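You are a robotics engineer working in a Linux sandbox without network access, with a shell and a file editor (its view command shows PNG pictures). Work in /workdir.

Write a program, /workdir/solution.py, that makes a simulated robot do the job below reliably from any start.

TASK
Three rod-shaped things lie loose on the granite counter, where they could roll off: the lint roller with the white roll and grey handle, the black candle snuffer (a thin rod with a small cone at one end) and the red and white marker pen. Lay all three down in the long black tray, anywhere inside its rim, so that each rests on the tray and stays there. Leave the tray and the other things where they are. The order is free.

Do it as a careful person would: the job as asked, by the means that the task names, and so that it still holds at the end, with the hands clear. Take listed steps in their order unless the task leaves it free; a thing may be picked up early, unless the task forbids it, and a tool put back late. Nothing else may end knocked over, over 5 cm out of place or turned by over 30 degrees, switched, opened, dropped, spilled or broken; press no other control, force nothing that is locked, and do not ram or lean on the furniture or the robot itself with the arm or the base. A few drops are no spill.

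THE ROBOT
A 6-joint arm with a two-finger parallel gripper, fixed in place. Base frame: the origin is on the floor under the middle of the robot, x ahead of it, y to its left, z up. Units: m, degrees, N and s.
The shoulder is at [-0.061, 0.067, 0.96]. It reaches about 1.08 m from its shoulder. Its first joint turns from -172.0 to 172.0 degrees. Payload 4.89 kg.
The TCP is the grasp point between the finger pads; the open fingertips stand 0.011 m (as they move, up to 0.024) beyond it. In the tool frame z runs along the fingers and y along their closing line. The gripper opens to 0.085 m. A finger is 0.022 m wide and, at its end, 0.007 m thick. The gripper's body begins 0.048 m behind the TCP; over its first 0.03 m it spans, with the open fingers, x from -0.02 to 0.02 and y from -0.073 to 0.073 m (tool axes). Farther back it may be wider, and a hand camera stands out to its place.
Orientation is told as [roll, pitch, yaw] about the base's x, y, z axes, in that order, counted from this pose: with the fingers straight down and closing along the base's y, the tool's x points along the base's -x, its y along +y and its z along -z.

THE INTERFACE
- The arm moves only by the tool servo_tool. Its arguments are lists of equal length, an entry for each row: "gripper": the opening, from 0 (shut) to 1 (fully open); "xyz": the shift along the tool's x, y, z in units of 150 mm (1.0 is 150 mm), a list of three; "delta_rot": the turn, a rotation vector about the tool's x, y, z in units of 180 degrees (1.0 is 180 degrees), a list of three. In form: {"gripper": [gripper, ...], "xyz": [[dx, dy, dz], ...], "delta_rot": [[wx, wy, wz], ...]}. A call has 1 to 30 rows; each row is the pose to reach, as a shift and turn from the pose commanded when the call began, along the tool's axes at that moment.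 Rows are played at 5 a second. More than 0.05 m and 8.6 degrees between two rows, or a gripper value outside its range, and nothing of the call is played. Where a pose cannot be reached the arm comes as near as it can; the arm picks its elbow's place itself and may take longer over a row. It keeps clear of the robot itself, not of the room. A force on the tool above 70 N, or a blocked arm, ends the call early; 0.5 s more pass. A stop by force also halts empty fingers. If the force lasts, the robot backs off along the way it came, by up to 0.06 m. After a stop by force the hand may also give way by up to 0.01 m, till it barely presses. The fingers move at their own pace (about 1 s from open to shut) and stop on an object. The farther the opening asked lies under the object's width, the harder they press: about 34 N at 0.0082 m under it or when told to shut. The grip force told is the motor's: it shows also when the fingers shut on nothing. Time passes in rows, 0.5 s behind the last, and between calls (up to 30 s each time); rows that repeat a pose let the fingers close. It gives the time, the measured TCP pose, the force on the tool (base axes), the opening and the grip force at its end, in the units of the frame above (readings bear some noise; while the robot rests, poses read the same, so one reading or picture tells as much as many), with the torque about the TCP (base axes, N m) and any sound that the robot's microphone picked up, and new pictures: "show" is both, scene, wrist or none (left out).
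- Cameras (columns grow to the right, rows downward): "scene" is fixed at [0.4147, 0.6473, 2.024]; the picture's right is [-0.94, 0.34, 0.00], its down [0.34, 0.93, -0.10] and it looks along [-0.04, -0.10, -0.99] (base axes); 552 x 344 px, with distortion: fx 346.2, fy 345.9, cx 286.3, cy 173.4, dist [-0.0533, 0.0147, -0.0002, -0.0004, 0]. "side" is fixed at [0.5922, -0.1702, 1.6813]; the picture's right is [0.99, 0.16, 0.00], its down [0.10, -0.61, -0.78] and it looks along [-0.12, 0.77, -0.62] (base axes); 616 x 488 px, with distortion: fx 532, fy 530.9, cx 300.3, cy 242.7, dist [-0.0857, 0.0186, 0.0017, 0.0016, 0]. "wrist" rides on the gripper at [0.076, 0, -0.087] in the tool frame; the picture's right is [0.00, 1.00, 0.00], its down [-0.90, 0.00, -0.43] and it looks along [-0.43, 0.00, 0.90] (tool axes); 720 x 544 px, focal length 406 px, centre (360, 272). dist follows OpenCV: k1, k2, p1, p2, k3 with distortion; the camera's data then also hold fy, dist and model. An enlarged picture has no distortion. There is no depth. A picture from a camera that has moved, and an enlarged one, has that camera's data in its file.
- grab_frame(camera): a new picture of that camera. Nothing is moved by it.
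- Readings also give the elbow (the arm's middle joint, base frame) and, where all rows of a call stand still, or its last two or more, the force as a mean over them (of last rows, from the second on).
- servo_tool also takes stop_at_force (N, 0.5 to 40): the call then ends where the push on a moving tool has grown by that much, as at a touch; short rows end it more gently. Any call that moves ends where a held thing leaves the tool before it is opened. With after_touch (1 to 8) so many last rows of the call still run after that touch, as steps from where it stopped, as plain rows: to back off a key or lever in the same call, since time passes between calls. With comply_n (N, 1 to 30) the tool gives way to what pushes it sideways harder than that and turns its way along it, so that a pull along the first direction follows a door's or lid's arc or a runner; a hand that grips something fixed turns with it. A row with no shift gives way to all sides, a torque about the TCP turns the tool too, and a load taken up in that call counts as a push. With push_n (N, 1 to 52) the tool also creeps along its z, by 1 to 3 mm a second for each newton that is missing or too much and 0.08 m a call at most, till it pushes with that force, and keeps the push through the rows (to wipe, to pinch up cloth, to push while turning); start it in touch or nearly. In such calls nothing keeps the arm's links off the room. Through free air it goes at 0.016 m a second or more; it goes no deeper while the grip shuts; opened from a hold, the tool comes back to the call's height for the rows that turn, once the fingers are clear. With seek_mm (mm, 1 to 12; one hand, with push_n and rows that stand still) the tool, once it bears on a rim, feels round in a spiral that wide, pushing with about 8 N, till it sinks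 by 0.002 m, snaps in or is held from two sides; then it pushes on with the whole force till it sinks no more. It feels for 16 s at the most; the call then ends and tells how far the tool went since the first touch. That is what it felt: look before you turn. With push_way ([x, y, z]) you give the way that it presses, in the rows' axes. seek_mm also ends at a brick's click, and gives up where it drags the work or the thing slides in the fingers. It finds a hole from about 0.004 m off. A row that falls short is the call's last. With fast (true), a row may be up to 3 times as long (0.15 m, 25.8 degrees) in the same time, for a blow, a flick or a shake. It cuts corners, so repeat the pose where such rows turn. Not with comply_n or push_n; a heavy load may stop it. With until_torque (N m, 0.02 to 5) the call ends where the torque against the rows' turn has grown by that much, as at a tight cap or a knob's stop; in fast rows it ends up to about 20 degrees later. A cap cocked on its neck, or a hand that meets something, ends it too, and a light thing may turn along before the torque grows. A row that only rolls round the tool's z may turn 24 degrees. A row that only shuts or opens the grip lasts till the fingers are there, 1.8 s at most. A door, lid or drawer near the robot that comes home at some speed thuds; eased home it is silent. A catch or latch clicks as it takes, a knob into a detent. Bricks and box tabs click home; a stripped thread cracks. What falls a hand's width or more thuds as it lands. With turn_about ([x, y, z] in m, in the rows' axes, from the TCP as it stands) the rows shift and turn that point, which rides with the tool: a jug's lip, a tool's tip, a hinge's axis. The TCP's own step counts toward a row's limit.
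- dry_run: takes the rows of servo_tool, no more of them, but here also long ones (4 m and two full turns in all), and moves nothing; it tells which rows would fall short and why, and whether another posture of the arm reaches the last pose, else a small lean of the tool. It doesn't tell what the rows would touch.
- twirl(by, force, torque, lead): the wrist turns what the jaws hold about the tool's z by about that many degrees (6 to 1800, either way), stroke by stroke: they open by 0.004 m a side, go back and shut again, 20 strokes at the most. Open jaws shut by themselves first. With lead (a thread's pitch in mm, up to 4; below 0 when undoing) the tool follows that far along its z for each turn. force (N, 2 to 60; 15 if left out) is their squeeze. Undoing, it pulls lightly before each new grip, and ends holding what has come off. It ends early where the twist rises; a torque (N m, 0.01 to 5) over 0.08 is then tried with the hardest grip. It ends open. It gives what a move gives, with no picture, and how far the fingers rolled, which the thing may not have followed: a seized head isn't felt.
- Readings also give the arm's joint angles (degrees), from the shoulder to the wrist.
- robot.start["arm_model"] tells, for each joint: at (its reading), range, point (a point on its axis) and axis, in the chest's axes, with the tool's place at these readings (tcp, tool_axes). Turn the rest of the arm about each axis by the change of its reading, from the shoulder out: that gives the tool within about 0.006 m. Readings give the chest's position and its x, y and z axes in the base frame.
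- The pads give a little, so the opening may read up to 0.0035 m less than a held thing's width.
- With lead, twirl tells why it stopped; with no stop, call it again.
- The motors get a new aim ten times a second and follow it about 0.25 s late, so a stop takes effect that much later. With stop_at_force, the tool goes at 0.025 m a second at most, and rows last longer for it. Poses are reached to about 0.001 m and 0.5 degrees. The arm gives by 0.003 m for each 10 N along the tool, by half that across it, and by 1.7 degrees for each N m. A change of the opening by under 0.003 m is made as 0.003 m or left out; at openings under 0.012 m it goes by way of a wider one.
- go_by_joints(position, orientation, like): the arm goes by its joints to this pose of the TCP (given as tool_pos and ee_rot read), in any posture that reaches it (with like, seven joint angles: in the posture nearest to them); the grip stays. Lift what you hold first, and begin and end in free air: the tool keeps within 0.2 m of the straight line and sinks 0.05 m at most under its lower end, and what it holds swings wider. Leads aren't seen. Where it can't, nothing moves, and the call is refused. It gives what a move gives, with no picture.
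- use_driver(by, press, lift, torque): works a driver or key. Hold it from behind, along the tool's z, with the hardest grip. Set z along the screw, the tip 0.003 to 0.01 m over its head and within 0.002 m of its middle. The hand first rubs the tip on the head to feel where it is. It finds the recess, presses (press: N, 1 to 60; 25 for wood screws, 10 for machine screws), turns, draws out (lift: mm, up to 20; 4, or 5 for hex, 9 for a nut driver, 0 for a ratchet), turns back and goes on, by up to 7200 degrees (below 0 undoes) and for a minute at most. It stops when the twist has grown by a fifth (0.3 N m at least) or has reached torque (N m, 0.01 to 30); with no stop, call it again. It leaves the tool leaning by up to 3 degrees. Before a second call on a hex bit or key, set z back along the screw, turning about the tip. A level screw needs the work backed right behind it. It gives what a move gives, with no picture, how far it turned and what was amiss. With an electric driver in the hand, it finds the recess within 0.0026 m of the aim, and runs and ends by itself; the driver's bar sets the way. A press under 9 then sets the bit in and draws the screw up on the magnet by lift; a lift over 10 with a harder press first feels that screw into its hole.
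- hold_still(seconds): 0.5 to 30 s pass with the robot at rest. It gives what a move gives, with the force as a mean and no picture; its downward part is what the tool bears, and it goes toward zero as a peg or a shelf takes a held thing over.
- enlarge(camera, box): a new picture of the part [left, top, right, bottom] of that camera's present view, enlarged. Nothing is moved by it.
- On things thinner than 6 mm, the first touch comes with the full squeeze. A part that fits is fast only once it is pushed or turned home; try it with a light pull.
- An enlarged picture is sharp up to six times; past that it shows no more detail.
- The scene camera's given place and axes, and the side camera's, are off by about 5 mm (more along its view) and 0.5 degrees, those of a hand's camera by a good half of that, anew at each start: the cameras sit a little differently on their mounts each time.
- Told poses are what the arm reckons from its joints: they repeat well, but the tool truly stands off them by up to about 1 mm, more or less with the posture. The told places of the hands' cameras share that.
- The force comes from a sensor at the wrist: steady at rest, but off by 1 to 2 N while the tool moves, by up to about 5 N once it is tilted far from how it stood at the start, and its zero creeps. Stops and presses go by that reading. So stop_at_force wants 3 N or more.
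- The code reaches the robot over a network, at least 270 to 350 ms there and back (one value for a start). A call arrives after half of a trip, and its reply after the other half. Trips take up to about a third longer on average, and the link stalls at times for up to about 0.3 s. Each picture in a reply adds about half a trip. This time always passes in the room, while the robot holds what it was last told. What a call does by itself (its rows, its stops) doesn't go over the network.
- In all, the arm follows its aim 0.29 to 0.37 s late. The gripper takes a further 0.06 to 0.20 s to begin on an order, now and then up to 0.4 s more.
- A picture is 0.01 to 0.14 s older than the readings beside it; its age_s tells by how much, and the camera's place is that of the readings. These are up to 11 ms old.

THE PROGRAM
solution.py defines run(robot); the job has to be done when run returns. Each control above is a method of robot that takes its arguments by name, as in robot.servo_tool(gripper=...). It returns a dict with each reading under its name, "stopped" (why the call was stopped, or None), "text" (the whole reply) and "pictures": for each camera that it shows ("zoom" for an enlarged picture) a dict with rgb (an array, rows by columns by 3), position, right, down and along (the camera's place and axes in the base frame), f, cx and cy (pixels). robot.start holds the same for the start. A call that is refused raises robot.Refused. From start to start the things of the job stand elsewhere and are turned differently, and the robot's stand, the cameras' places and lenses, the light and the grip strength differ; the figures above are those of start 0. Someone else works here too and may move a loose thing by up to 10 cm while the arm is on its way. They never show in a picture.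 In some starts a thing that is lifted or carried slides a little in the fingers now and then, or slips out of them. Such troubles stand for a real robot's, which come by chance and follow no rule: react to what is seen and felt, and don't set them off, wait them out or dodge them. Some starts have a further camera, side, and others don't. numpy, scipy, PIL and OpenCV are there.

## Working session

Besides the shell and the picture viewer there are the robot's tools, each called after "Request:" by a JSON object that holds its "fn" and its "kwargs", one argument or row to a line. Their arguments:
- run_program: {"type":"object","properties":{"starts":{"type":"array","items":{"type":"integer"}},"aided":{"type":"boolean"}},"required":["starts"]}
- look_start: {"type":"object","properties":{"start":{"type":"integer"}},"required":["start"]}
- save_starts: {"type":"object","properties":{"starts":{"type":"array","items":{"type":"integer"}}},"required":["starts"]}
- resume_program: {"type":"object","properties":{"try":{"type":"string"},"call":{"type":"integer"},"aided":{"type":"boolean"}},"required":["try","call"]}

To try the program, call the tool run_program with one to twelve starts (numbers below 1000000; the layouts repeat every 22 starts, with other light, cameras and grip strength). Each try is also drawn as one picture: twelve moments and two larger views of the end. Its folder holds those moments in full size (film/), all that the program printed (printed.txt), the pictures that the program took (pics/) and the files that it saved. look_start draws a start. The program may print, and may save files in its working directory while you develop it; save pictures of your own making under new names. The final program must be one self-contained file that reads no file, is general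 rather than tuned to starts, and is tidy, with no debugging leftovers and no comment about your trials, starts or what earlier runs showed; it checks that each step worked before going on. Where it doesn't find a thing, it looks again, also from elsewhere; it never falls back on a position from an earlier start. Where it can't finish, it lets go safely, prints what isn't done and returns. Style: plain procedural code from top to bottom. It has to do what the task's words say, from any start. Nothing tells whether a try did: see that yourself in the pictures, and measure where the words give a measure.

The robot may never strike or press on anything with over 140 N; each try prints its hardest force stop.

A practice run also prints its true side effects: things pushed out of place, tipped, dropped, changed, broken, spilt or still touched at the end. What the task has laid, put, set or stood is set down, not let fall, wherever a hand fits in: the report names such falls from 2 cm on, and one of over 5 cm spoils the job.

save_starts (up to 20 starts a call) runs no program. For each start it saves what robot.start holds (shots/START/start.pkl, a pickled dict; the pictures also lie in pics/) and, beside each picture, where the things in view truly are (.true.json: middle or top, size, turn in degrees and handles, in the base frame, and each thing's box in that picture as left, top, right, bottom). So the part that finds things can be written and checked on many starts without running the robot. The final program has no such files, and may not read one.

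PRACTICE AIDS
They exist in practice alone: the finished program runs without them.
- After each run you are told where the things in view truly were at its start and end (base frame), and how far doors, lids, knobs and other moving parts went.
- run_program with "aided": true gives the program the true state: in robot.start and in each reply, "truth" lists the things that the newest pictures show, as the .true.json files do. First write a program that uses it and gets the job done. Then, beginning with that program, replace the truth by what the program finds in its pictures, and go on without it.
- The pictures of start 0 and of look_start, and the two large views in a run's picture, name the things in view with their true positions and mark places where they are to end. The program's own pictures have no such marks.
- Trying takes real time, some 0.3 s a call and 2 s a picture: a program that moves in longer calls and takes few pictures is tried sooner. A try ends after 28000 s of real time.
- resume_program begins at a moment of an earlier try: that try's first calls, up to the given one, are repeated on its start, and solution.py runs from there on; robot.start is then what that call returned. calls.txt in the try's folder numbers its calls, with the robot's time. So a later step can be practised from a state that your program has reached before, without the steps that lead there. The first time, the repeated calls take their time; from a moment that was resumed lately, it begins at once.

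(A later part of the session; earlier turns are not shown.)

```bash
cd /workdir && cat src/c_see.py
```

```text
# ---------------------------------------------------------------- seeing
# A view is a camera's place and lens with maps of its picture at several scales. The channels of
# a map are: the likelihood of each colour, the doubled direction of the edges, and what is unhidden.
# A probe is a spot on a thing where a colour or an edge shows: (point, axis, radius, angle round the
# axis, whether the edge runs round the axis rather than along it, channel).


def camera_of(picture, mount=np.zeros(6)):
    """The picture's camera, corrected by the shift and turn with which it sits on its mount."""
    axes = np.array([picture["right"], picture["down"], picture["along"]]).T
    return {"position": picture["position"] + axes @ mount[:3],
            "axes": axes @ Rotation.from_rotvec(mount[3:]).as_matrix(),
            "f": picture["f"], "centre": np.array([picture["cx"], picture["cy"]])}


def project(camera, points):
    seen = (points - camera["position"]) @ camera["axes"]
    return seen[..., :2] / np.maximum(seen[..., 2:], 0.01) * camera["f"] + camera["centre"]


def onto_counter(camera, pixels):
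    rays = np.c_[(pixels - camera["centre"]) / camera["f"], np.ones(len(pixels))] @ camera["axes"].T
    return camera["position"] + rays * (COUNTER_Z - camera["position"][2]) / rays[:, 2:]


def log_colours(picture):
    rgb = np.asarray(picture["rgb"], np.float32)
    if picture.get("dist") is not None:
        lens = [np.array([[picture["f"], 0, picture["cx"]], [0, fy, picture["cy"]], [0, 0, 1]])
                for fy in (picture["fy"], picture["f"])]
        rgb = cv2.undistort(rgb, lens[0], np.array(picture["dist"]), None, lens[1])
    return np.log(cv2.GaussianBlur(rgb, (0, 0), 0.9) + 10)


def shades(logs):
    return np.stack([logs[..., 1], logs[..., 0] - logs[..., 1], logs[..., 1] - logs[..., 2]], -1)


def hand_mask(camera, pose, gap, load, shape):
    """One where the picture is clear of the fingers and of what they hold, else zero."""
    mask, axes = np.ones(shape, np.float32), tool_axes(pose)
    finger = [(-0.001, tip_depth(gap) + 0.002), (0.011, tip_depth(gap)), (-0.001, -0.07), (0.06, -0.06)]
    bodies = [[[x, side * (gap / 2 + out), z] for x in (-0.014, 0.014) for out, z in finger] for side in (-1, 1)]
    bodies += [ball[:3] + (ball[3] + 0.01) * np.vstack([np.eye(3), -np.eye(3)]) for ball in load]
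    for corners in bodies:
        cv2.fillConvexPoly(mask, cv2.convexHull(project(camera, pose[:3] + corners @ axes.T).astype(np.int32)), 0)
    return mask


def view_of(picture, mount=np.zeros(6), load=()):
    camera, logs = camera_of(picture, mount), log_colours(picture)
    shade = shades(logs) - np.float32(GRANITE)
    shade[..., 1] = np.minimum(shade[..., 1], COLOURS["red"][0][1])
    odds = np.stack([np.exp(-0.5 * (((shade - np.float32(middle)) / np.float32(spread)) ** 2).sum(-1))
                     for middle, spread in COLOURS.values()], -1)
    dx, dy = (cv2.Sobel(logs, cv2.CV_32F, *order, scale=1 / 8) for order in ((1, 0), (0, 1)))
    thin = cv2.Canny((1000 * dx).astype(np.int16), (1000 * dy).astype(np.int16), 15, 15, L2gradient=True) > 0
    xx, xy, yy = (dx * dx).mean(-1), (dx * dy).mean(-1), (dy * dy).mean(-1)
    edges = np.stack([yy - xx, -2 * xy], -1) * (thin / (xx + yy + 0.05 ** 2))[..., None]
    clear = np.ones(thin.shape, np.float32)
    if "pose" in picture:
        clear = hand_mask(camera, picture["pose"], picture["gap"], load, thin.shape)
    around = cv2.medianBlur((40 * logs[..., 0]).astype(np.uint8), 91) / np.float32(40)
    odds /= odds.sum(-1, keepdims=True) + 0.005
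    dark = np.clip((around - logs[..., 0]) / 0.3, 0, 1) + odds[..., CHANNELS.index("black")] + odds[..., CHANNELS.index("glaze")]
    level = np.dstack([odds, np.minimum(dark, 1), edges, np.ones_like(clear)]) * clear[..., None]
    maps = []
    for scale in range(5):
        maps.append(cv2.GaussianBlur(level, (0, 0), 1.0))
        maps[-1][..., EDGE:EDGE + 2] *= 2.5 * 1.6 ** scale
        maps[-1][[0, -1]], maps[-1][:, [0, -1]] = 0, 0
        level = cv2.pyrDown(level)
    return dict(camera, maps=maps)


def line_probes(start, end, shows, spacing, radii=(0, 0), angle=0):
    """Probes along a line, or along a round piece at this angle from the side that faces the camera."""
    start, end = np.array(start, float), np.array(end, float)
    count = int(np.linalg.norm(end - start) / spacing) + 1
    shares = (np.arange(count) + 0.5) / count
    return [[*(start + share * (end - start)), *unit(end - start), radius, angle, 0, CHANNELS.index(shows)]
            for share, radius in zip(shares, np.interp(shares, (0, 1), radii))]


def ring_probes(centre, axis, radius, spacing):
    """Probes round the end of a round piece, on the side that faces the camera."""
    count = int(2.4 * radius / spacing) + 1
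    return [[*centre, *axis, radius, angle, 1, EDGE] for angle in 1.2 * ((2 * np.arange(count) + 1) / count - 1)]


def counter_features(spacing):
    def along(shows, *offsets):
        return sum((line_probes((-0.45, y, z), (SIDE_WALL, y, z), shows, 5 * spacing) for y, z in offsets), [])

    def across(shows, front, back, *xs):
        return sum((line_probes((x, front, 0), (x, back, 0), shows, 2 * spacing) for x in xs), [])

    def up(shows, *xs):
        return sum((line_probes((x, SHELF_FRONT, 0), (x, SHELF_FRONT, 0.25), shows, 3 * spacing) for x in xs), [])

    return [along("edge", (0, 0), (0, -SLAB)), along("wood", (-0.015, -SLAB), (-0.05, -SLAB)),
            along("granite", (0.015, 0), (0.15, 0)) + across("granite", 0, SHELF_FRONT, SIDE_WALL - 0.02),
            across("edge", 0, SHELF_FRONT, SIDE_WALL) + across("edge", SHELF_FRONT, 0.4, -BAY, BAY),
            up("edge", -BAY - POST, -BAY, BAY, BAY + POST),
            up("wood", -BAY - POST / 2, BAY + POST / 2) + across("wood", 0, SHELF_FRONT, SIDE_WALL + 0.02)]


def tray_features(spacing):
    def sides(shows, out):
        x, y, z = *(TRAY_OUTER + out), TRAY_RIM
        return ([line_probes((0.02 - x, side, z), (x - 0.02, side, z), shows, 2 * spacing) for side in (-y, y)]
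                + [line_probes((end, 0.02 - y, z), (end, y - 0.02, z), shows, spacing) for end in (-x, x)])

    return sides("edge", -0.001) + [sum(sides("dark", -0.008), []), sum(sides("granite", 0.012), [])]


def round_features(name, spacing):
    features, rings = [], []
    for part in PARTS[name]:
        pieces = pieces_of(part)
        for shows, angle in (("edge", 85 * DEG), (part[0], 30 * DEG)):
            features.append([probe for start, end, *radii in pieces for side in (-1, 1)
                             for probe in line_probes(start, end, shows, spacing, radii, side * angle)])
        for piece, tip in ((pieces[0], 0), (pieces[-1], 1)):
            if piece[2 + tip] > 0.004:
                rings += ring_probes(piece[tip], unit(piece[1] - piece[0]), piece[2 + tip], spacing / 2)
    return features + [rings]


def probes_of(name, spacing):
    """The thing's probes, each with the number of the feature that it belongs to."""
    features = (counter_features(spacing) if name == "counter" else tray_features(spacing) if name == "tray"
                else round_features(name, spacing))
    return np.array([[*probe, number] for number, feature in enumerate(features) for probe in feature], np.float32)


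def cross(a, b):
    return np.array([a[1] * b[2] - a[2] * b[1], a[2] * b[0] - a[0] * b[2], a[0] * b[1] - a[1] * b[0]])


def matches(probes, places, views, blur):
    """How well the probes match the views at each of the places: about 0 by chance and 1 at best."""
    radius, angle, ring, channel, feature = probes[:, 6:].T
    sin, cos, edge = np.sin(angle), np.cos(angle), channel == EDGE
    axes = axes_of(places).astype(np.float32)
    found, seen = np.zeros((2, len(places), len(probes)), np.float32)
    for view in views:
        turn = (np.float32(view["axes"].T) @ axes).swapaxes(0, 1)
        origin = np.float32((places[:, :3] - view["position"]) @ view["axes"])
        point, axis = turn @ probes[:, :3].T + origin.T[..., None], turn @ probes[:, 3:6].T
        side = cross(axis, point)
        side /= np.sqrt((side * side).sum(0) + 1e-12)
        front = cross(axis, side)
        point += radius * sin * side + radius * cos * front
        u, v, _ = cross((1 - ring) * axis + ring * cos * side - ring * sin * front, point)
        pixel = np.linalg.norm(origin, axis=1).mean() / view["f"]
        scale = int(np.clip(round(np.log2(blur / pixel)), 0, len(view["maps"]) - 1))
        maps, centre = view["maps"][scale], np.float32(view["centre"] / 2 ** scale + 0.5)
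        zoom = np.float32(view["f"] / 2 ** scale) / np.maximum(point[2], 0.001)
        column, row = (np.clip(point[i] * zoom + centre[i], 0, maps.shape[1 - i] - 1).astype(np.int32) for i in (0, 1))
        at, maps = (row * maps.shape[1] + column) * maps.shape[2], maps.ravel()
        value = maps[at + channel.astype(np.int32)]
        along = (value * (v * v - u * u) - maps[at + EDGE + 1] * 2 * u * v) / (u * u + v * v + 1e-12)
        found += np.where(edge, np.minimum(along, 1), value)
        seen += maps[at + EDGE + 2]
    members = np.float32(feature[:, None] == np.unique(feature))
    return found @ members / members.sum(0), seen @ members / members.sum(0)


def likeness(probes, places, views, blur):
    found, seen = matches(probes, places, views, blur)
    return np.exp(np.log(np.maximum((found + 0.3 * UNSEEN) / (seen + 0.3), -0.03) + 0.08).mean(1)) - 0.08


def best_apart(places, scores, count, apart):
    """The best of the places, no two of them nearer to each other than this."""
    order, chosen = np.argsort(-scores)[:60 * count], []
    ends = placed(places[order], [[-0.08, 0, 0], [0.08, 0, 0.03]])
    free = np.ones(len(order), bool)
    while free.any() and len(chosen) < count:
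        chosen.append(free.argmax())
        free &= np.linalg.norm(ends - ends[chosen[-1]], axis=-1).max(-1) > apart
    return places[order[chosen]]


def climb(name, places, views, stages=STAGES, level=True):
    """Improve the places by ever smaller random steps; gives the best one and its likeness."""
    random = np.random.default_rng(0)
    turn = 0 if name in STANDING else 12 if name in RODS else 4
    freedom = np.array([1, 1, 0, turn, 0, 0] if level else [1, 1, 0.7, turn, 8, 0 if name in ROUND else 35])
    for blur, count in stages:
        probes = probes_of(name, 0.006 + 1.5 * blur)
        places = best_apart(places, likeness(probes, places, views, blur), count, 2 * blur)
        for size in np.repeat([1.2, 0.7, 0.35], 1 if level else 3) * blur:
            steps = size * freedom * random.normal(size=(30, 6))
            steps[0] = 0
            tries = places[:, None] + steps
            scores = likeness(probes, tries.reshape(-1, 6), views, blur).reshape(len(places), -1)
            places = tries[np.arange(len(places)), scores.argmax(1)]
    return places[scores.max(1).argmax()], scores.max()


def search(name, places, views, count=40):
    """The most promising of a great many places."""
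    probes = probes_of(name, 0.04)
    scores = [likeness(probes, places[i:i + 500], views, 0.008) for i in range(0, len(places), 500)]
    return best_apart(places, np.concatenate(scores), count, 0.02)


def likely_places(world, name, views, rest):
    """The most promising places for the thing, resting in this way anywhere on the counter or in the tray."""
    yaws = [0] if name in STANDING else np.arange(0, 180 if name == "tray" else 360, 10) * DEG
    places = spread_over(world["counter"], np.arange(-0.42, 0.56, 0.014), np.arange(0, 0.43, 0.014), yaws, rest)
    if name in RODS:
        places[:, 2] += ground_under(world, places) - COUNTER_Z
    return search(name, places, views)


def locate(world, name, views):
    """The thing's place and its likeness there. A rod may also lie toppled, or lean on something."""
    rests = RESTS.get(name, [(0, 0, 0)])
    level, level_score = climb(name, likely_places(world, name, views, rests[0]), views)
    if name not in RODS:
        return level, level_score
    fits = [climb(name, level[None], views, level=False)]
    for lift, rest in itertools.product((0.01, 0.022, 0), rests):
        if max(score for _, score in fits) < SURE:
            fits.append(climb(name, likely_places(world, name, views, np.add(rest, (lift, 0, 0))), views, level=False))
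    place, score = max(fits, key=lambda fit: fit[1])
    return (place, score) if score > level_score + 0.05 else (level, level_score)


def granite_pairs(pictures, counter):
    """For each two pictures, the pixels at which they show the same spots of the granite."""
    x, y = np.meshgrid(np.arange(-0.4, 0.55, 0.001), np.arange(0, 0.35, 0.001))
    grid = placed(counter, np.stack([x, y, 0 * x], -1))
    pixels = [np.float32(project(camera_of(picture), grid)) for picture in pictures]
    flats = [cv2.remap(log_colours(picture)[..., 0], at, None, cv2.INTER_CUBIC) for picture, at in zip(pictures, pixels)]
    flats = [flat - cv2.GaussianBlur(flat, (0, 0), 6) for flat in flats]
    for i, j in itertools.combinations(range(len(pictures)), 2):
        pairs = []
        for row, column in itertools.product(*(range(36, size - 36, 25) for size in x.shape)):
            patch = flats[i][row - 16:row + 17, column - 16:column + 17]
            if 0.03 < patch.std() < 0.3:
                match = cv2.matchTemplate(flats[j][row - 36:row + 37, column - 36:column + 37], patch, cv2.TM_CCOEFF_NORMED)
                _, best, _, (right, down) = cv2.minMaxLoc(match)
                if best > 0.85:
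                    pairs.append([pixels[i][row, column], pixels[j][row + down - 20, column + right - 20]])
        if pairs:
            yield pictures[i], pictures[j], *np.swapaxes(pairs, 0, 1)


def calibrate(pictures, counter):
    """How the hand's camera sits on its mount: so that all pictures agree on where the granite's spots are."""
    pairs = list(granite_pairs(pictures, counter))

    def misses(mount):
        apart = [onto_counter(camera_of(one, mount), here) - onto_counter(camera_of(other, mount), there)
                 for one, other, here, there in pairs]
        return np.concatenate([0.2 * mount] + [miss[:, :2].ravel() for miss in apart])

    return least_squares(misses, np.zeros(6), loss="cauchy", f_scale=0.0007, x_scale=0.003, gtol=None).x
```

```bash
cd /workdir && cat src/d_plan.py
```

```text
# ---------------------------------------------------------------- planning


def between(corners):
    """Poses at short steps along straight legs through the corners."""
    legs = []
    for start, goal in zip(corners, corners[1:]):
        steps = max(np.linalg.norm(goal[:3] - start[:3]) / 0.012, abs(goal[3:] - start[3:]).max() / (5 * DEG))
        legs.append(np.linspace(start, goal, int(steps) + 2))
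    return np.vstack(legs)


def plan_route(world, start, goal, gap, without=(), load=None):
    """The poses to pass on the way to the goal, straight or by a detour; None if there is no way."""
    prisms = obstacles(world, without)
    wanted = min(0.008, robot_room(np.array([start, goal]), gap, prisms, load).min() - 0.001)
    if robot_room(between([start, goal]), gap, prisms, load).min() >= wanted:
        return [goal]
    rises = (0, 0.03, 0.07, 0.15) if load is None else (0, 0.03)
    shifts = np.array(list(itertools.product((0, -0.06, 0.06), (0, -0.04, 0.04, -0.1, -0.2), rises)))
    shifts = turned(world["counter"], shifts[np.argsort(np.linalg.norm(shifts, axis=1) + 3 * shifts[:, 2])])
    routes = []
    for shift, way, turns in itertools.product(shifts, (0.5, 0.25, 0.75, 0.05, 0.95), ((0, 0), (1, 1), (0, 1))):
        vias = [start + np.array([way] * 3 + [turn] * 3) * (goal - start) + np.r_[shift, 0, 0, 0] for turn in turns]
        if load is None or local(world["counter"], vias[0][:3])[1] > 0.04:
            routes.append([start, *vias, goal])
    routes = np.array(routes).reshape(-1, 4, 6)
    for share, leg in itertools.product((0.5, 0.8, 0.2), (1, 0, 2)):
        if len(routes):
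            poses = routes[:, leg] + share * (routes[:, leg + 1] - routes[:, leg])
            routes = routes[robot_room(poses, gap, prisms, load) >= wanted]
    for route in routes[:40]:
        if robot_room(between(route), gap, prisms, load).min() >= wanted:
            return list(route[1:])
    return None


def width_at(name, spot):
    return 2 * axis_at(name, spot)[2]


def release_gap(width):
    return max(width + 0.009, 0.014)


def facing_out(poses):
    """The same poses, with their yaws counted near the direction in which the arm reaches."""
    ahead = np.arctan2(poses[..., 1], poses[..., 0])
    poses[..., 3] = ahead + wrap(poses[..., 3] - ahead)
    return poses


def grip_poses(name, place, grips):
    """The hand's poses that hold the rod at its place by the grips (n, 5) of one spot."""
    _, yaw, roll, pitch, setback = grips.T
    point, way, _ = axis_at(name, grips[0, 0])
    x, y, z = turned(place, way)
    square = np.arctan2(y, x) + np.arcsin(np.clip(z / np.hypot(x, y) * np.tan(roll) * np.cos(yaw), -1, 1))
    poses = np.c_[np.tile(placed(place, [point]), (len(grips), 1)), square + yaw, roll, pitch]
    return backed_off(facing_out(poses), setback[:, None])


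def poses_for(slots, place, pose):
    """The hand's poses that bring a thing to the slots, if at this pose it holds it at this place."""
    turn = axes_of(slots) @ axes_of(place).T
    angles = Rotation.from_matrix(turn @ tool_axes(pose) @ FINGERS_DOWN).as_euler("ZXY")
    return facing_out(np.c_[slots[:, :3] + turn @ (pose[:3] - place[:3]), angles])


def load_of(name, place, pose):
    """The balls of the rod in the tool frame, when the hand at this pose holds it at this place."""
    balls = balls_of(name)
    balls[:, :3] = (placed(place, balls[:, :3]) - pose[:3]) @ tool_axes(pose)
    return balls


def list_grips(world, name, without=()):
    """Distinct ways to take the rod, the best first: dicts of cost, grip, opening, pose and load."""
    place, others = world[name], obstacles(world, [name, *without])
    found = []
    for spot, spare in itertools.product(SPOTS[name], (0.018, 0.009)):
        width = width_at(name, spot)
        gap = max(width + spare, 0.014)
        grips = np.array(list(itertools.product([spot], (0, np.pi), ROLLS, PITCHES, [0])))
        poses = grip_poses(name, place, grips)
        lowest = poses[:, 2] - np.maximum(tip_drop(poses, gap), tip_drop(poses, width))
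        setback = (ground_under(world, poses) + TIP_CLEARANCE - lowest) / -tool_axes(poses)[:, 2, 2]
        grips[:, 4] = np.maximum(setback, tip_depth(width) - 0.018)
        bite = np.maximum(tip_depth(width) - grips[:, 4], 1e-4)
        poses = grip_poses(name, place, grips)
        free = np.min([robot_room(backed_off(poses, back), gap, others) for back in (0, 0.02, 0.045)]
                      + [robot_room(backed_off(poses, HOVER), FULL_GAP, others),
                         robot_room(raised(poses, CARRY_HEIGHTS[0]), width, others),
                         room(on_hand(poses, hand_balls(gap)), prisms_of(name, place))], 0)
        cost = (tightness(free) + 25 * abs(spot - SPOTS[name][0]) + 60 * (0.018 - spare) + 0.006 / bite
                + 3 * grips[:, 2] ** 2 + 2 * grips[:, 3] ** 2)
        found += [{"name": name, "cost": cost[i], "grip": grips[i], "width": width, "gap": gap, "pose": poses[i]}
                  for i in np.flatnonzero((free > LEAST_ROOM) & (bite > 0.0025))]
    distinct = []
    for way in sorted(found, key=lambda way: way["cost"]):
        if len(distinct) < 24 and all(abs(way["grip"] - other["grip"]).dot([0, 1, 1.2, 1, 0]) > 0.16 for other in distinct):
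            distinct.append(dict(way, load=load_of(name, place, way["pose"])))
    return distinct


def list_slots(world, name, others):
    """Places for the rod in the tray, its balls and the fingertips' at each, and what each place costs."""
    balls = balls_of(name)
    reach = TRAY_INNER[0] - (abs(balls[:, 0]) + balls[:, 3]).max() - 0.016
    yaws = np.add.outer((0, 180), (-6, -3, 0, 3, 6)).ravel() * DEG
    slots = spread_over(raised(world["tray"], TRAY_FLOOR), np.linspace(-reach, reach, 5), np.linspace(-0.03, 0.03, 11),
                        yaws, nearest_rest(name, world[name]))
    point, _, radius = axis_at(name, SPOTS[name][0])
    beside = np.outer((-1, 1), Rotation.from_euler("x", -slots[0, 5]).apply([0, radius + 0.005, 0]))
    balls = np.vstack([balls, np.c_[point + beside, (0.008, 0.008)]])
    balls = np.concatenate([placed(slots, balls[:, :3]), np.tile(balls[:, 3:], (len(slots), 1, 1))], -1)
    free = room(balls, others)
    cost = tightness(free)
    if name == "lint roller":  # best at the far end, where nothing has to be carried over it
        distance = np.linalg.norm(slots[:, :2] - world[name][:2], axis=1)
        cost += 10 * (distance.max() - distance)
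    fit = free >= min(0.006, free.max() - 0.002)
    return slots[fit], balls[fit].astype(np.float32), cost[fit]


def list_layings(world, name, ways, others):
    """What it costs to lay the rod in each slot by each way of holding it, and the hand's pose for that."""
    slots, balls, slot_cost = list_slots(world, name, others)
    held, costs, poses = [], [], []
    for way in ways:
        lean = way["grip"][2] * np.cos(way["grip"][1])
        for spin in sorted({0, lean, 2 * lean}) if name in ROUND else [0]:
            pose = poses_for(slots, world[name] + [0, 0, 0, 0, 0, spin], way["pose"])
            free = np.minimum(robot_room(pose, release_gap(way["width"]), others, way["load"]),
                              robot_room(raised(pose, CARRY_HEIGHTS[1]), way["width"], others))
            cost = way["cost"] + slot_cost + tightness(free) + 3 * pose[:, 4] ** 2 + 0.3 * abs(pose[:, 3] - way["pose"][3])
            clear = pose[:, 2] - tip_drop(pose, release_gap(way["width"])) > COUNTER_Z + TRAY_FLOOR
            held.append(way)
            costs.append(np.where(clear & (free > LEAST_ROOM), cost, NO_WAY))
            poses.append(pose)
    return {"slots": slots, "balls": balls, "ways": held, "costs": np.array(costs), "poses": np.array(poses)}


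def cost_of_the_rest(layings):
    """For each slot of the first rod, the cost of the best way to lay the later rods beside it."""
    total = np.zeros([len(laying["slots"]) for laying in layings], np.float32)
    for i, later in enumerate(layings[1:], 1):
        total += later["costs"].min(0).reshape([-1 if k == i else 1 for k in range(len(layings))])
        xs, ys, _, radii = np.moveaxis(later["balls"], -1, 0)
        for j, earlier in enumerate(layings[:i]):
            apart = np.ones((total.shape[j], total.shape[i]), np.float32)
            for x, y, _, radius in earlier["balls"][:, :-2].transpose(1, 2, 0)[..., None, None]:
                apart = np.minimum(apart, (np.sqrt((x - xs) ** 2 + (y - ys) ** 2) - radius - radii).min(-1))
            total += tightness(apart).reshape([total.shape[k] if k in (i, j) else 1 for k in range(len(layings))])
    return total.reshape(len(total), -1).min(1)


def plan_carry(world, way, goal):
    """The lowest clear route for the held rod to a pose right above the goal; None if there is none."""
    name, start, load, width = way["name"], way["pose"], way["load"], way["width"]
    others = obstacles(world, [name])
    underside = (on_hand(start[None], load)[0, :, 2] - load[:, 3]).min() - COUNTER_Z
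    for height in CARRY_HEIGHTS:
        lifted, above = raised(start, max(height - underside, 0.015)), raised(goal, height - TRAY_FLOOR)
        lifts = robot_room(between([start, lifted]), width, others, load)
        sinks = robot_room(between([above, goal]), width, others, load)
        if lifts.min() < min(lifts[0], LEAST_ROOM) - 0.001 or sinks.min() < 0.001:
            return None
        route = min(lifts[-1], sinks[0]) > 0.005 and plan_route(world, lifted, above, width, [name], load)
        if route:
            return [lifted] + route
    return None


def plan_transfer(world, name, ways, later):
    """The best of the ways to hold the rod, with its slot, route and last pose; None if none will do."""
    others = obstacles(world, [name, *later])
    layings = [list_layings(world, name, ways, others)] if ways else []
    for other in later:
        grips = list_grips(world, other, RODS)
        layings += [list_layings(world, other, grips, others)] if ways and grips else []
    if not layings:
        return None
    first = layings[0]
    costs = np.where(first["costs"] < NO_WAY, first["costs"] + cost_of_the_rest(layings), np.inf)
    plans = []
    for _ in range(25):
        row, slot = np.unravel_index(np.argmin(costs), costs.shape)
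        if len(plans) == 4 or costs[row, slot] >= min([plan["cost"] for plan in plans], default=np.inf):
            break
        way, goal = first["ways"][row], first["poses"][row, slot]
        route = plan_carry(world, way, goal)
        if route:
            extra_height = max(pose[2] for pose in route) - goal[2] - CARRY_HEIGHTS[0]
            plans.append(dict(way, cost=costs[row, slot] + 40 * max(extra_height, 0), slot=first["slots"][slot],
                              route=route, goal=goal))
        costs[row, abs(first["poses"][row] - goal).dot([1, 1, 0, 0.1, 0, 0]) < 0.06] = np.inf
    return min(plans, key=lambda plan: plan["cost"], default=None)
```

```bash
cd /workdir && cat src/e_move.py src/f_job.py
```

```text
# ---------------------------------------------------------------- moving


def hand_pose(job):
    reading = job["reading"]
    yaw, roll, pitch = Rotation.from_euler("xyz", reading["ee_rot"], degrees=True).as_euler("ZXY")
    bearing = reading["joint angles"][0] * DEG
    return np.r_[reading["tool_pos"], bearing + wrap(yaw - bearing), roll, pitch]


def play(job, poses, gaps, **options):
    """Send the poses as rows; tells whether all of them were played."""
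    gaps = np.broadcast_to(gaps, len(poses))
    for first in range(0, len(poses), 30):
        here, rows = hand_pose(job), poses[first:first + 30]
        axes = tool_axes(here)
        try:
            job["reading"] = job["robot"].servo_tool(
                gripper=(gaps[first:first + 30] / FULL_GAP).tolist(),
                xyz=((rows[:, :3] - here[:3]) @ axes / 0.15).tolist(),
                delta_rot=(Rotation.from_matrix(axes.T @ tool_axes(rows)).as_rotvec() / np.pi).tolist(),
                **options)
        except job["robot"].Refused as refusal:
            print("A move was refused:", refusal)
            return False
        if job["reading"]["stopped"]:
            return False
    return True


def move(job, goal, gap, step=0.04, **options):
    """Go straight to the goal, starting and ending softly, by at most this step in a row."""
    start = hand_pose(job)
    turn = np.linalg.norm(goal[3:] - start[3:]) + abs(goal[4:] - start[4:]).max()
    rows = max(np.linalg.norm(goal[:3] - start[:3]) / step, turn / (7.5 * DEG))
    speeds = np.ones(int(rows) + 3)
    speeds[[0, -1]], speeds[[1, -2]] = 0.3, 0.7
    shares = np.r_[np.cumsum(speeds) / speeds.sum(), 1]
    return play(job, start + shares[:, None] * (goal - start), gap, **options)


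def follow(job, route, gap, step=0.04):
    return all(abs(pose - hand_pose(job)).max() < 0.004 or move(job, pose, gap, step) for pose in route)


def set_gap(job, gaps):
    """Stand still and take the fingers through these openings."""
    play(job, np.tile(hand_pose(job), (len(gaps), 1)), np.array(gaps))


def travel(job, world, goal):
    """Take the open, empty hand to the goal; tells whether it got there."""
    route = plan_route(world, hand_pose(job), goal, FULL_GAP)
    return bool(route) and follow(job, route, FULL_GAP)


def take_picture(job):
    picture = job["robot"].grab_frame(camera="wrist")["pictures"]["wrist"]
    return dict(picture, pose=hand_pose(job), gap=job["reading"]["finger_gap"])


def look_from(job, world, lookouts, back=0.0):
    """Take a picture from each of the lookouts that the hand can get to, keeping this far back from it."""
    counter, spots = world["counter"], np.array(lookouts, float)
    poses = np.c_[placed(counter, spots[:, :3]), counter[3] + (90 + spots[:, 3]) * DEG, 0 * spots[:, 3], spots[:, 4] * DEG]
    poses = backed_off(facing_out(poses), back)
    poses = poses[robot_room(poses, FULL_GAP, obstacles(world)) > 0.008]
    return [take_picture(job) for pose in poses if travel(job, world, pose)]

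# ---------------------------------------------------------------- the job
# The world holds the place of each thing that has been found.


def find_counter(job, world):
    """Place the counter roughly, from the fixed cameras; tells whether it was found."""
    places = np.vstack([spread_over(np.array([0, 0, COUNTER_Z, yaw, 0, 0]), np.arange(-0.5, 0.5, 0.04),
                                    np.arange(0.4, 1.0, 0.025), [0]) for yaw in np.arange(0, 360, 3) * DEG])
    for camera in ["scene", *job["robot"].start["pictures"]]:
        views = [view_of(job["robot"].grab_frame(camera=camera)["pictures"][camera])]
        place, score = climb("counter", search("counter", places, views), views, [(0.016, 40), *STAGES[:2]])
        if score > FOUND["counter"]:
            world["counter"] = place
            return True
    return False


def survey(job, world):
    """Look over the counter and place all things anew, looking from more sides where that is needed."""
    pictures = look_from(job, world, LOOKOUTS)
    if "mount" not in job:
        job["mount"] = calibrate(pictures, world["counter"])
    views, further = [view_of(picture, job["mount"]) for picture in pictures], None
    shifts = np.arange(-0.04, 0.041, 0.01)
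    world["counter"], _ = climb("counter", spread_over(world["counter"], shifts, shifts, np.arange(-2, 3) * DEG), views)
    for name in [*STANDING, "tray", *RODS]:
        place, score = locate(world, name, views)
        if score < FOUND[name] and further is None:
            further = look_from(job, world, FURTHER_LOOKOUTS)
            views += [view_of(picture, job["mount"]) for picture in further]
            place, score = locate(world, name, views)
        world[name] = place
        if name in RODS and tuple(place[4:]) != RESTS[name][0][1:]:
            spot = local(world["counter"], place[:3])
            closer = look_from(job, world, [(*spot, *angles) for angles in CLOSER_LOOKS], 0.17)
            world[name], score = locate(world, name, views + [view_of(picture, job["mount"]) for picture in closer])
        if score < FOUND[name]:
            del world[name]


def unchanged(job, world, wanted=None, held=None):
    """Whether a new picture shows the wanted rod at its place, and nothing clearly away from its own."""
    views = [view_of(take_picture(job), job["mount"], held["load"] if held else ())]
    shifts = np.arange(-0.112, 0.113, 0.014)
    for name, place in world.items():
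        if name != "counter" and not (held and name == held["name"]):
            yaws = [0] if name in STANDING else np.arange(-40, 41, 10) * DEG
            around = spread_over(place * [1, 1, 1, 1, 0, 0], shifts, shifts, yaws, (0, *place[4:]))
            _, there = climb(name, search(name, around, views), views)
            _, here = climb(name, place[None], views, STAGES[-1:])
            if there > max(here + 0.12, 0.42) or (name == wanted and here < UNSEEN):
                return False
    return True


def next_plan(job, world):
    """The plan for the next rod that can be laid; None if there is none."""
    if "tray" not in world:
        return None
    left = [name for name in RODS if name in world and not (name in job["laid"] and lies_in_tray(world, name))]
    for name in sorted(left, key=lambda name: -ground_under(world, world[name])):
        ways = list_grips(world, name)
        for way, missed in itertools.product(ways, job["missed"]):
            way["cost"] += 2 * (abs(way["pose"] - missed).dot([1, 1, 1, 0.1, 0.1, 0.1]) < 0.015)
        plan = plan_transfer(world, name, ways, [other for other in left if other != name and not lies_in_tray(world, other)])
        if plan:
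            return plan
    return None


def holds(job, plan):
    return abs(job["reading"]["finger_gap"] - plan["width"]) < max(0.3 * plan["width"], 0.003)


def let_go(job, world, gap):
    """Open the fingers a little, draw them back as far as there is room, and open them fully."""
    set_gap(job, [gap, gap])
    here = hand_pose(job)
    ways_out = np.array([backed_off(here, HOVER), backed_off(here, 0.06), raised(here, 0.05), backed_off(here, 0.03)])
    move(job, ways_out[np.minimum(robot_room(ways_out, FULL_GAP, obstacles(world)), 0.006).argmax()], gap, 0.015)
    set_gap(job, [FULL_GAP])


def take(job, world, plan):
    """Go to the rod and grip it; tells whether it is held as planned."""
    name, gap = plan["name"], plan["gap"]
    if travel(job, world, backed_off(plan["pose"], HOVER)) and unchanged(job, world, wanted=name):
        set_gap(job, [gap])
        if move(job, plan["pose"], gap, 0.005, stop_at_force=6) and unchanged(job, world, wanted=name):
            set_gap(job, [0, 0])
            if holds(job, plan) and unchanged(job, world, wanted=name):
                return True
        let_go(job, world, gap)
    job["missed"].append(plan["pose"])
    return False


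def set_down(job, plan, goal):
    """Lower the held rod until it bears; tells whether that was near the goal."""
    move(job, raised(goal, 0.008), 0, 0.005, stop_at_force=4)
    if holds(job, plan):
        move(job, raised(goal, -0.012), 0, 0.001, stop_at_force=3)
    return holds(job, plan) and hand_pose(job)[2] < goal[2] + 0.015


def put_back(job, world, plan):
    """Set the held rod down where it was taken or, with no way back, right below the hand."""
    route = plan_carry(world, dict(plan, pose=hand_pose(job)), plan["pose"])
    if route:
        follow(job, route, 0, 0.025)
    below = hand_pose(job)
    below[2] = plan["pose"][2]
    if holds(job, plan):
        set_down(job, plan, below)


def lay(job, world, plan):
    """Carry the held rod to its slot and set it down; tells whether all went as planned."""
    name = plan["name"]
    job["laid"].discard(name)
    if follow(job, plan["route"], 0, 0.025) and unchanged(job, world, held=plan) and set_down(job, plan, plan["goal"]):
        world[name] = plan["slot"]
        job["laid"].add(name)
    elif holds(job, plan):
        put_back(job, world, plan)
    let_go(job, world, release_gap(plan["width"]))
    return name in job["laid"] and unchanged(job, world, wanted=name)


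def run(robot):
    job, world = {"robot": robot, "reading": robot.start, "laid": set(), "missed": []}, {}
    if find_counter(job, world):
        survey(job, world)
        for _ in range(10):
            plan = next_plan(job, world)
            if not plan:
                break
            while plan and take(job, world, plan) and lay(job, world, plan):
                plan = next_plan(job, world)
            survey(job, world)
    for name in RODS:
        if "tray" not in world or name not in world:
            print(f"Not done: the {name if 'tray' in world else 'tray for the ' + name} was not found.")
        else:
            print(f"The {name} lies in the tray." if lies_in_tray(world, name) else f"Not done: the {name} does not lie in the tray.")
```

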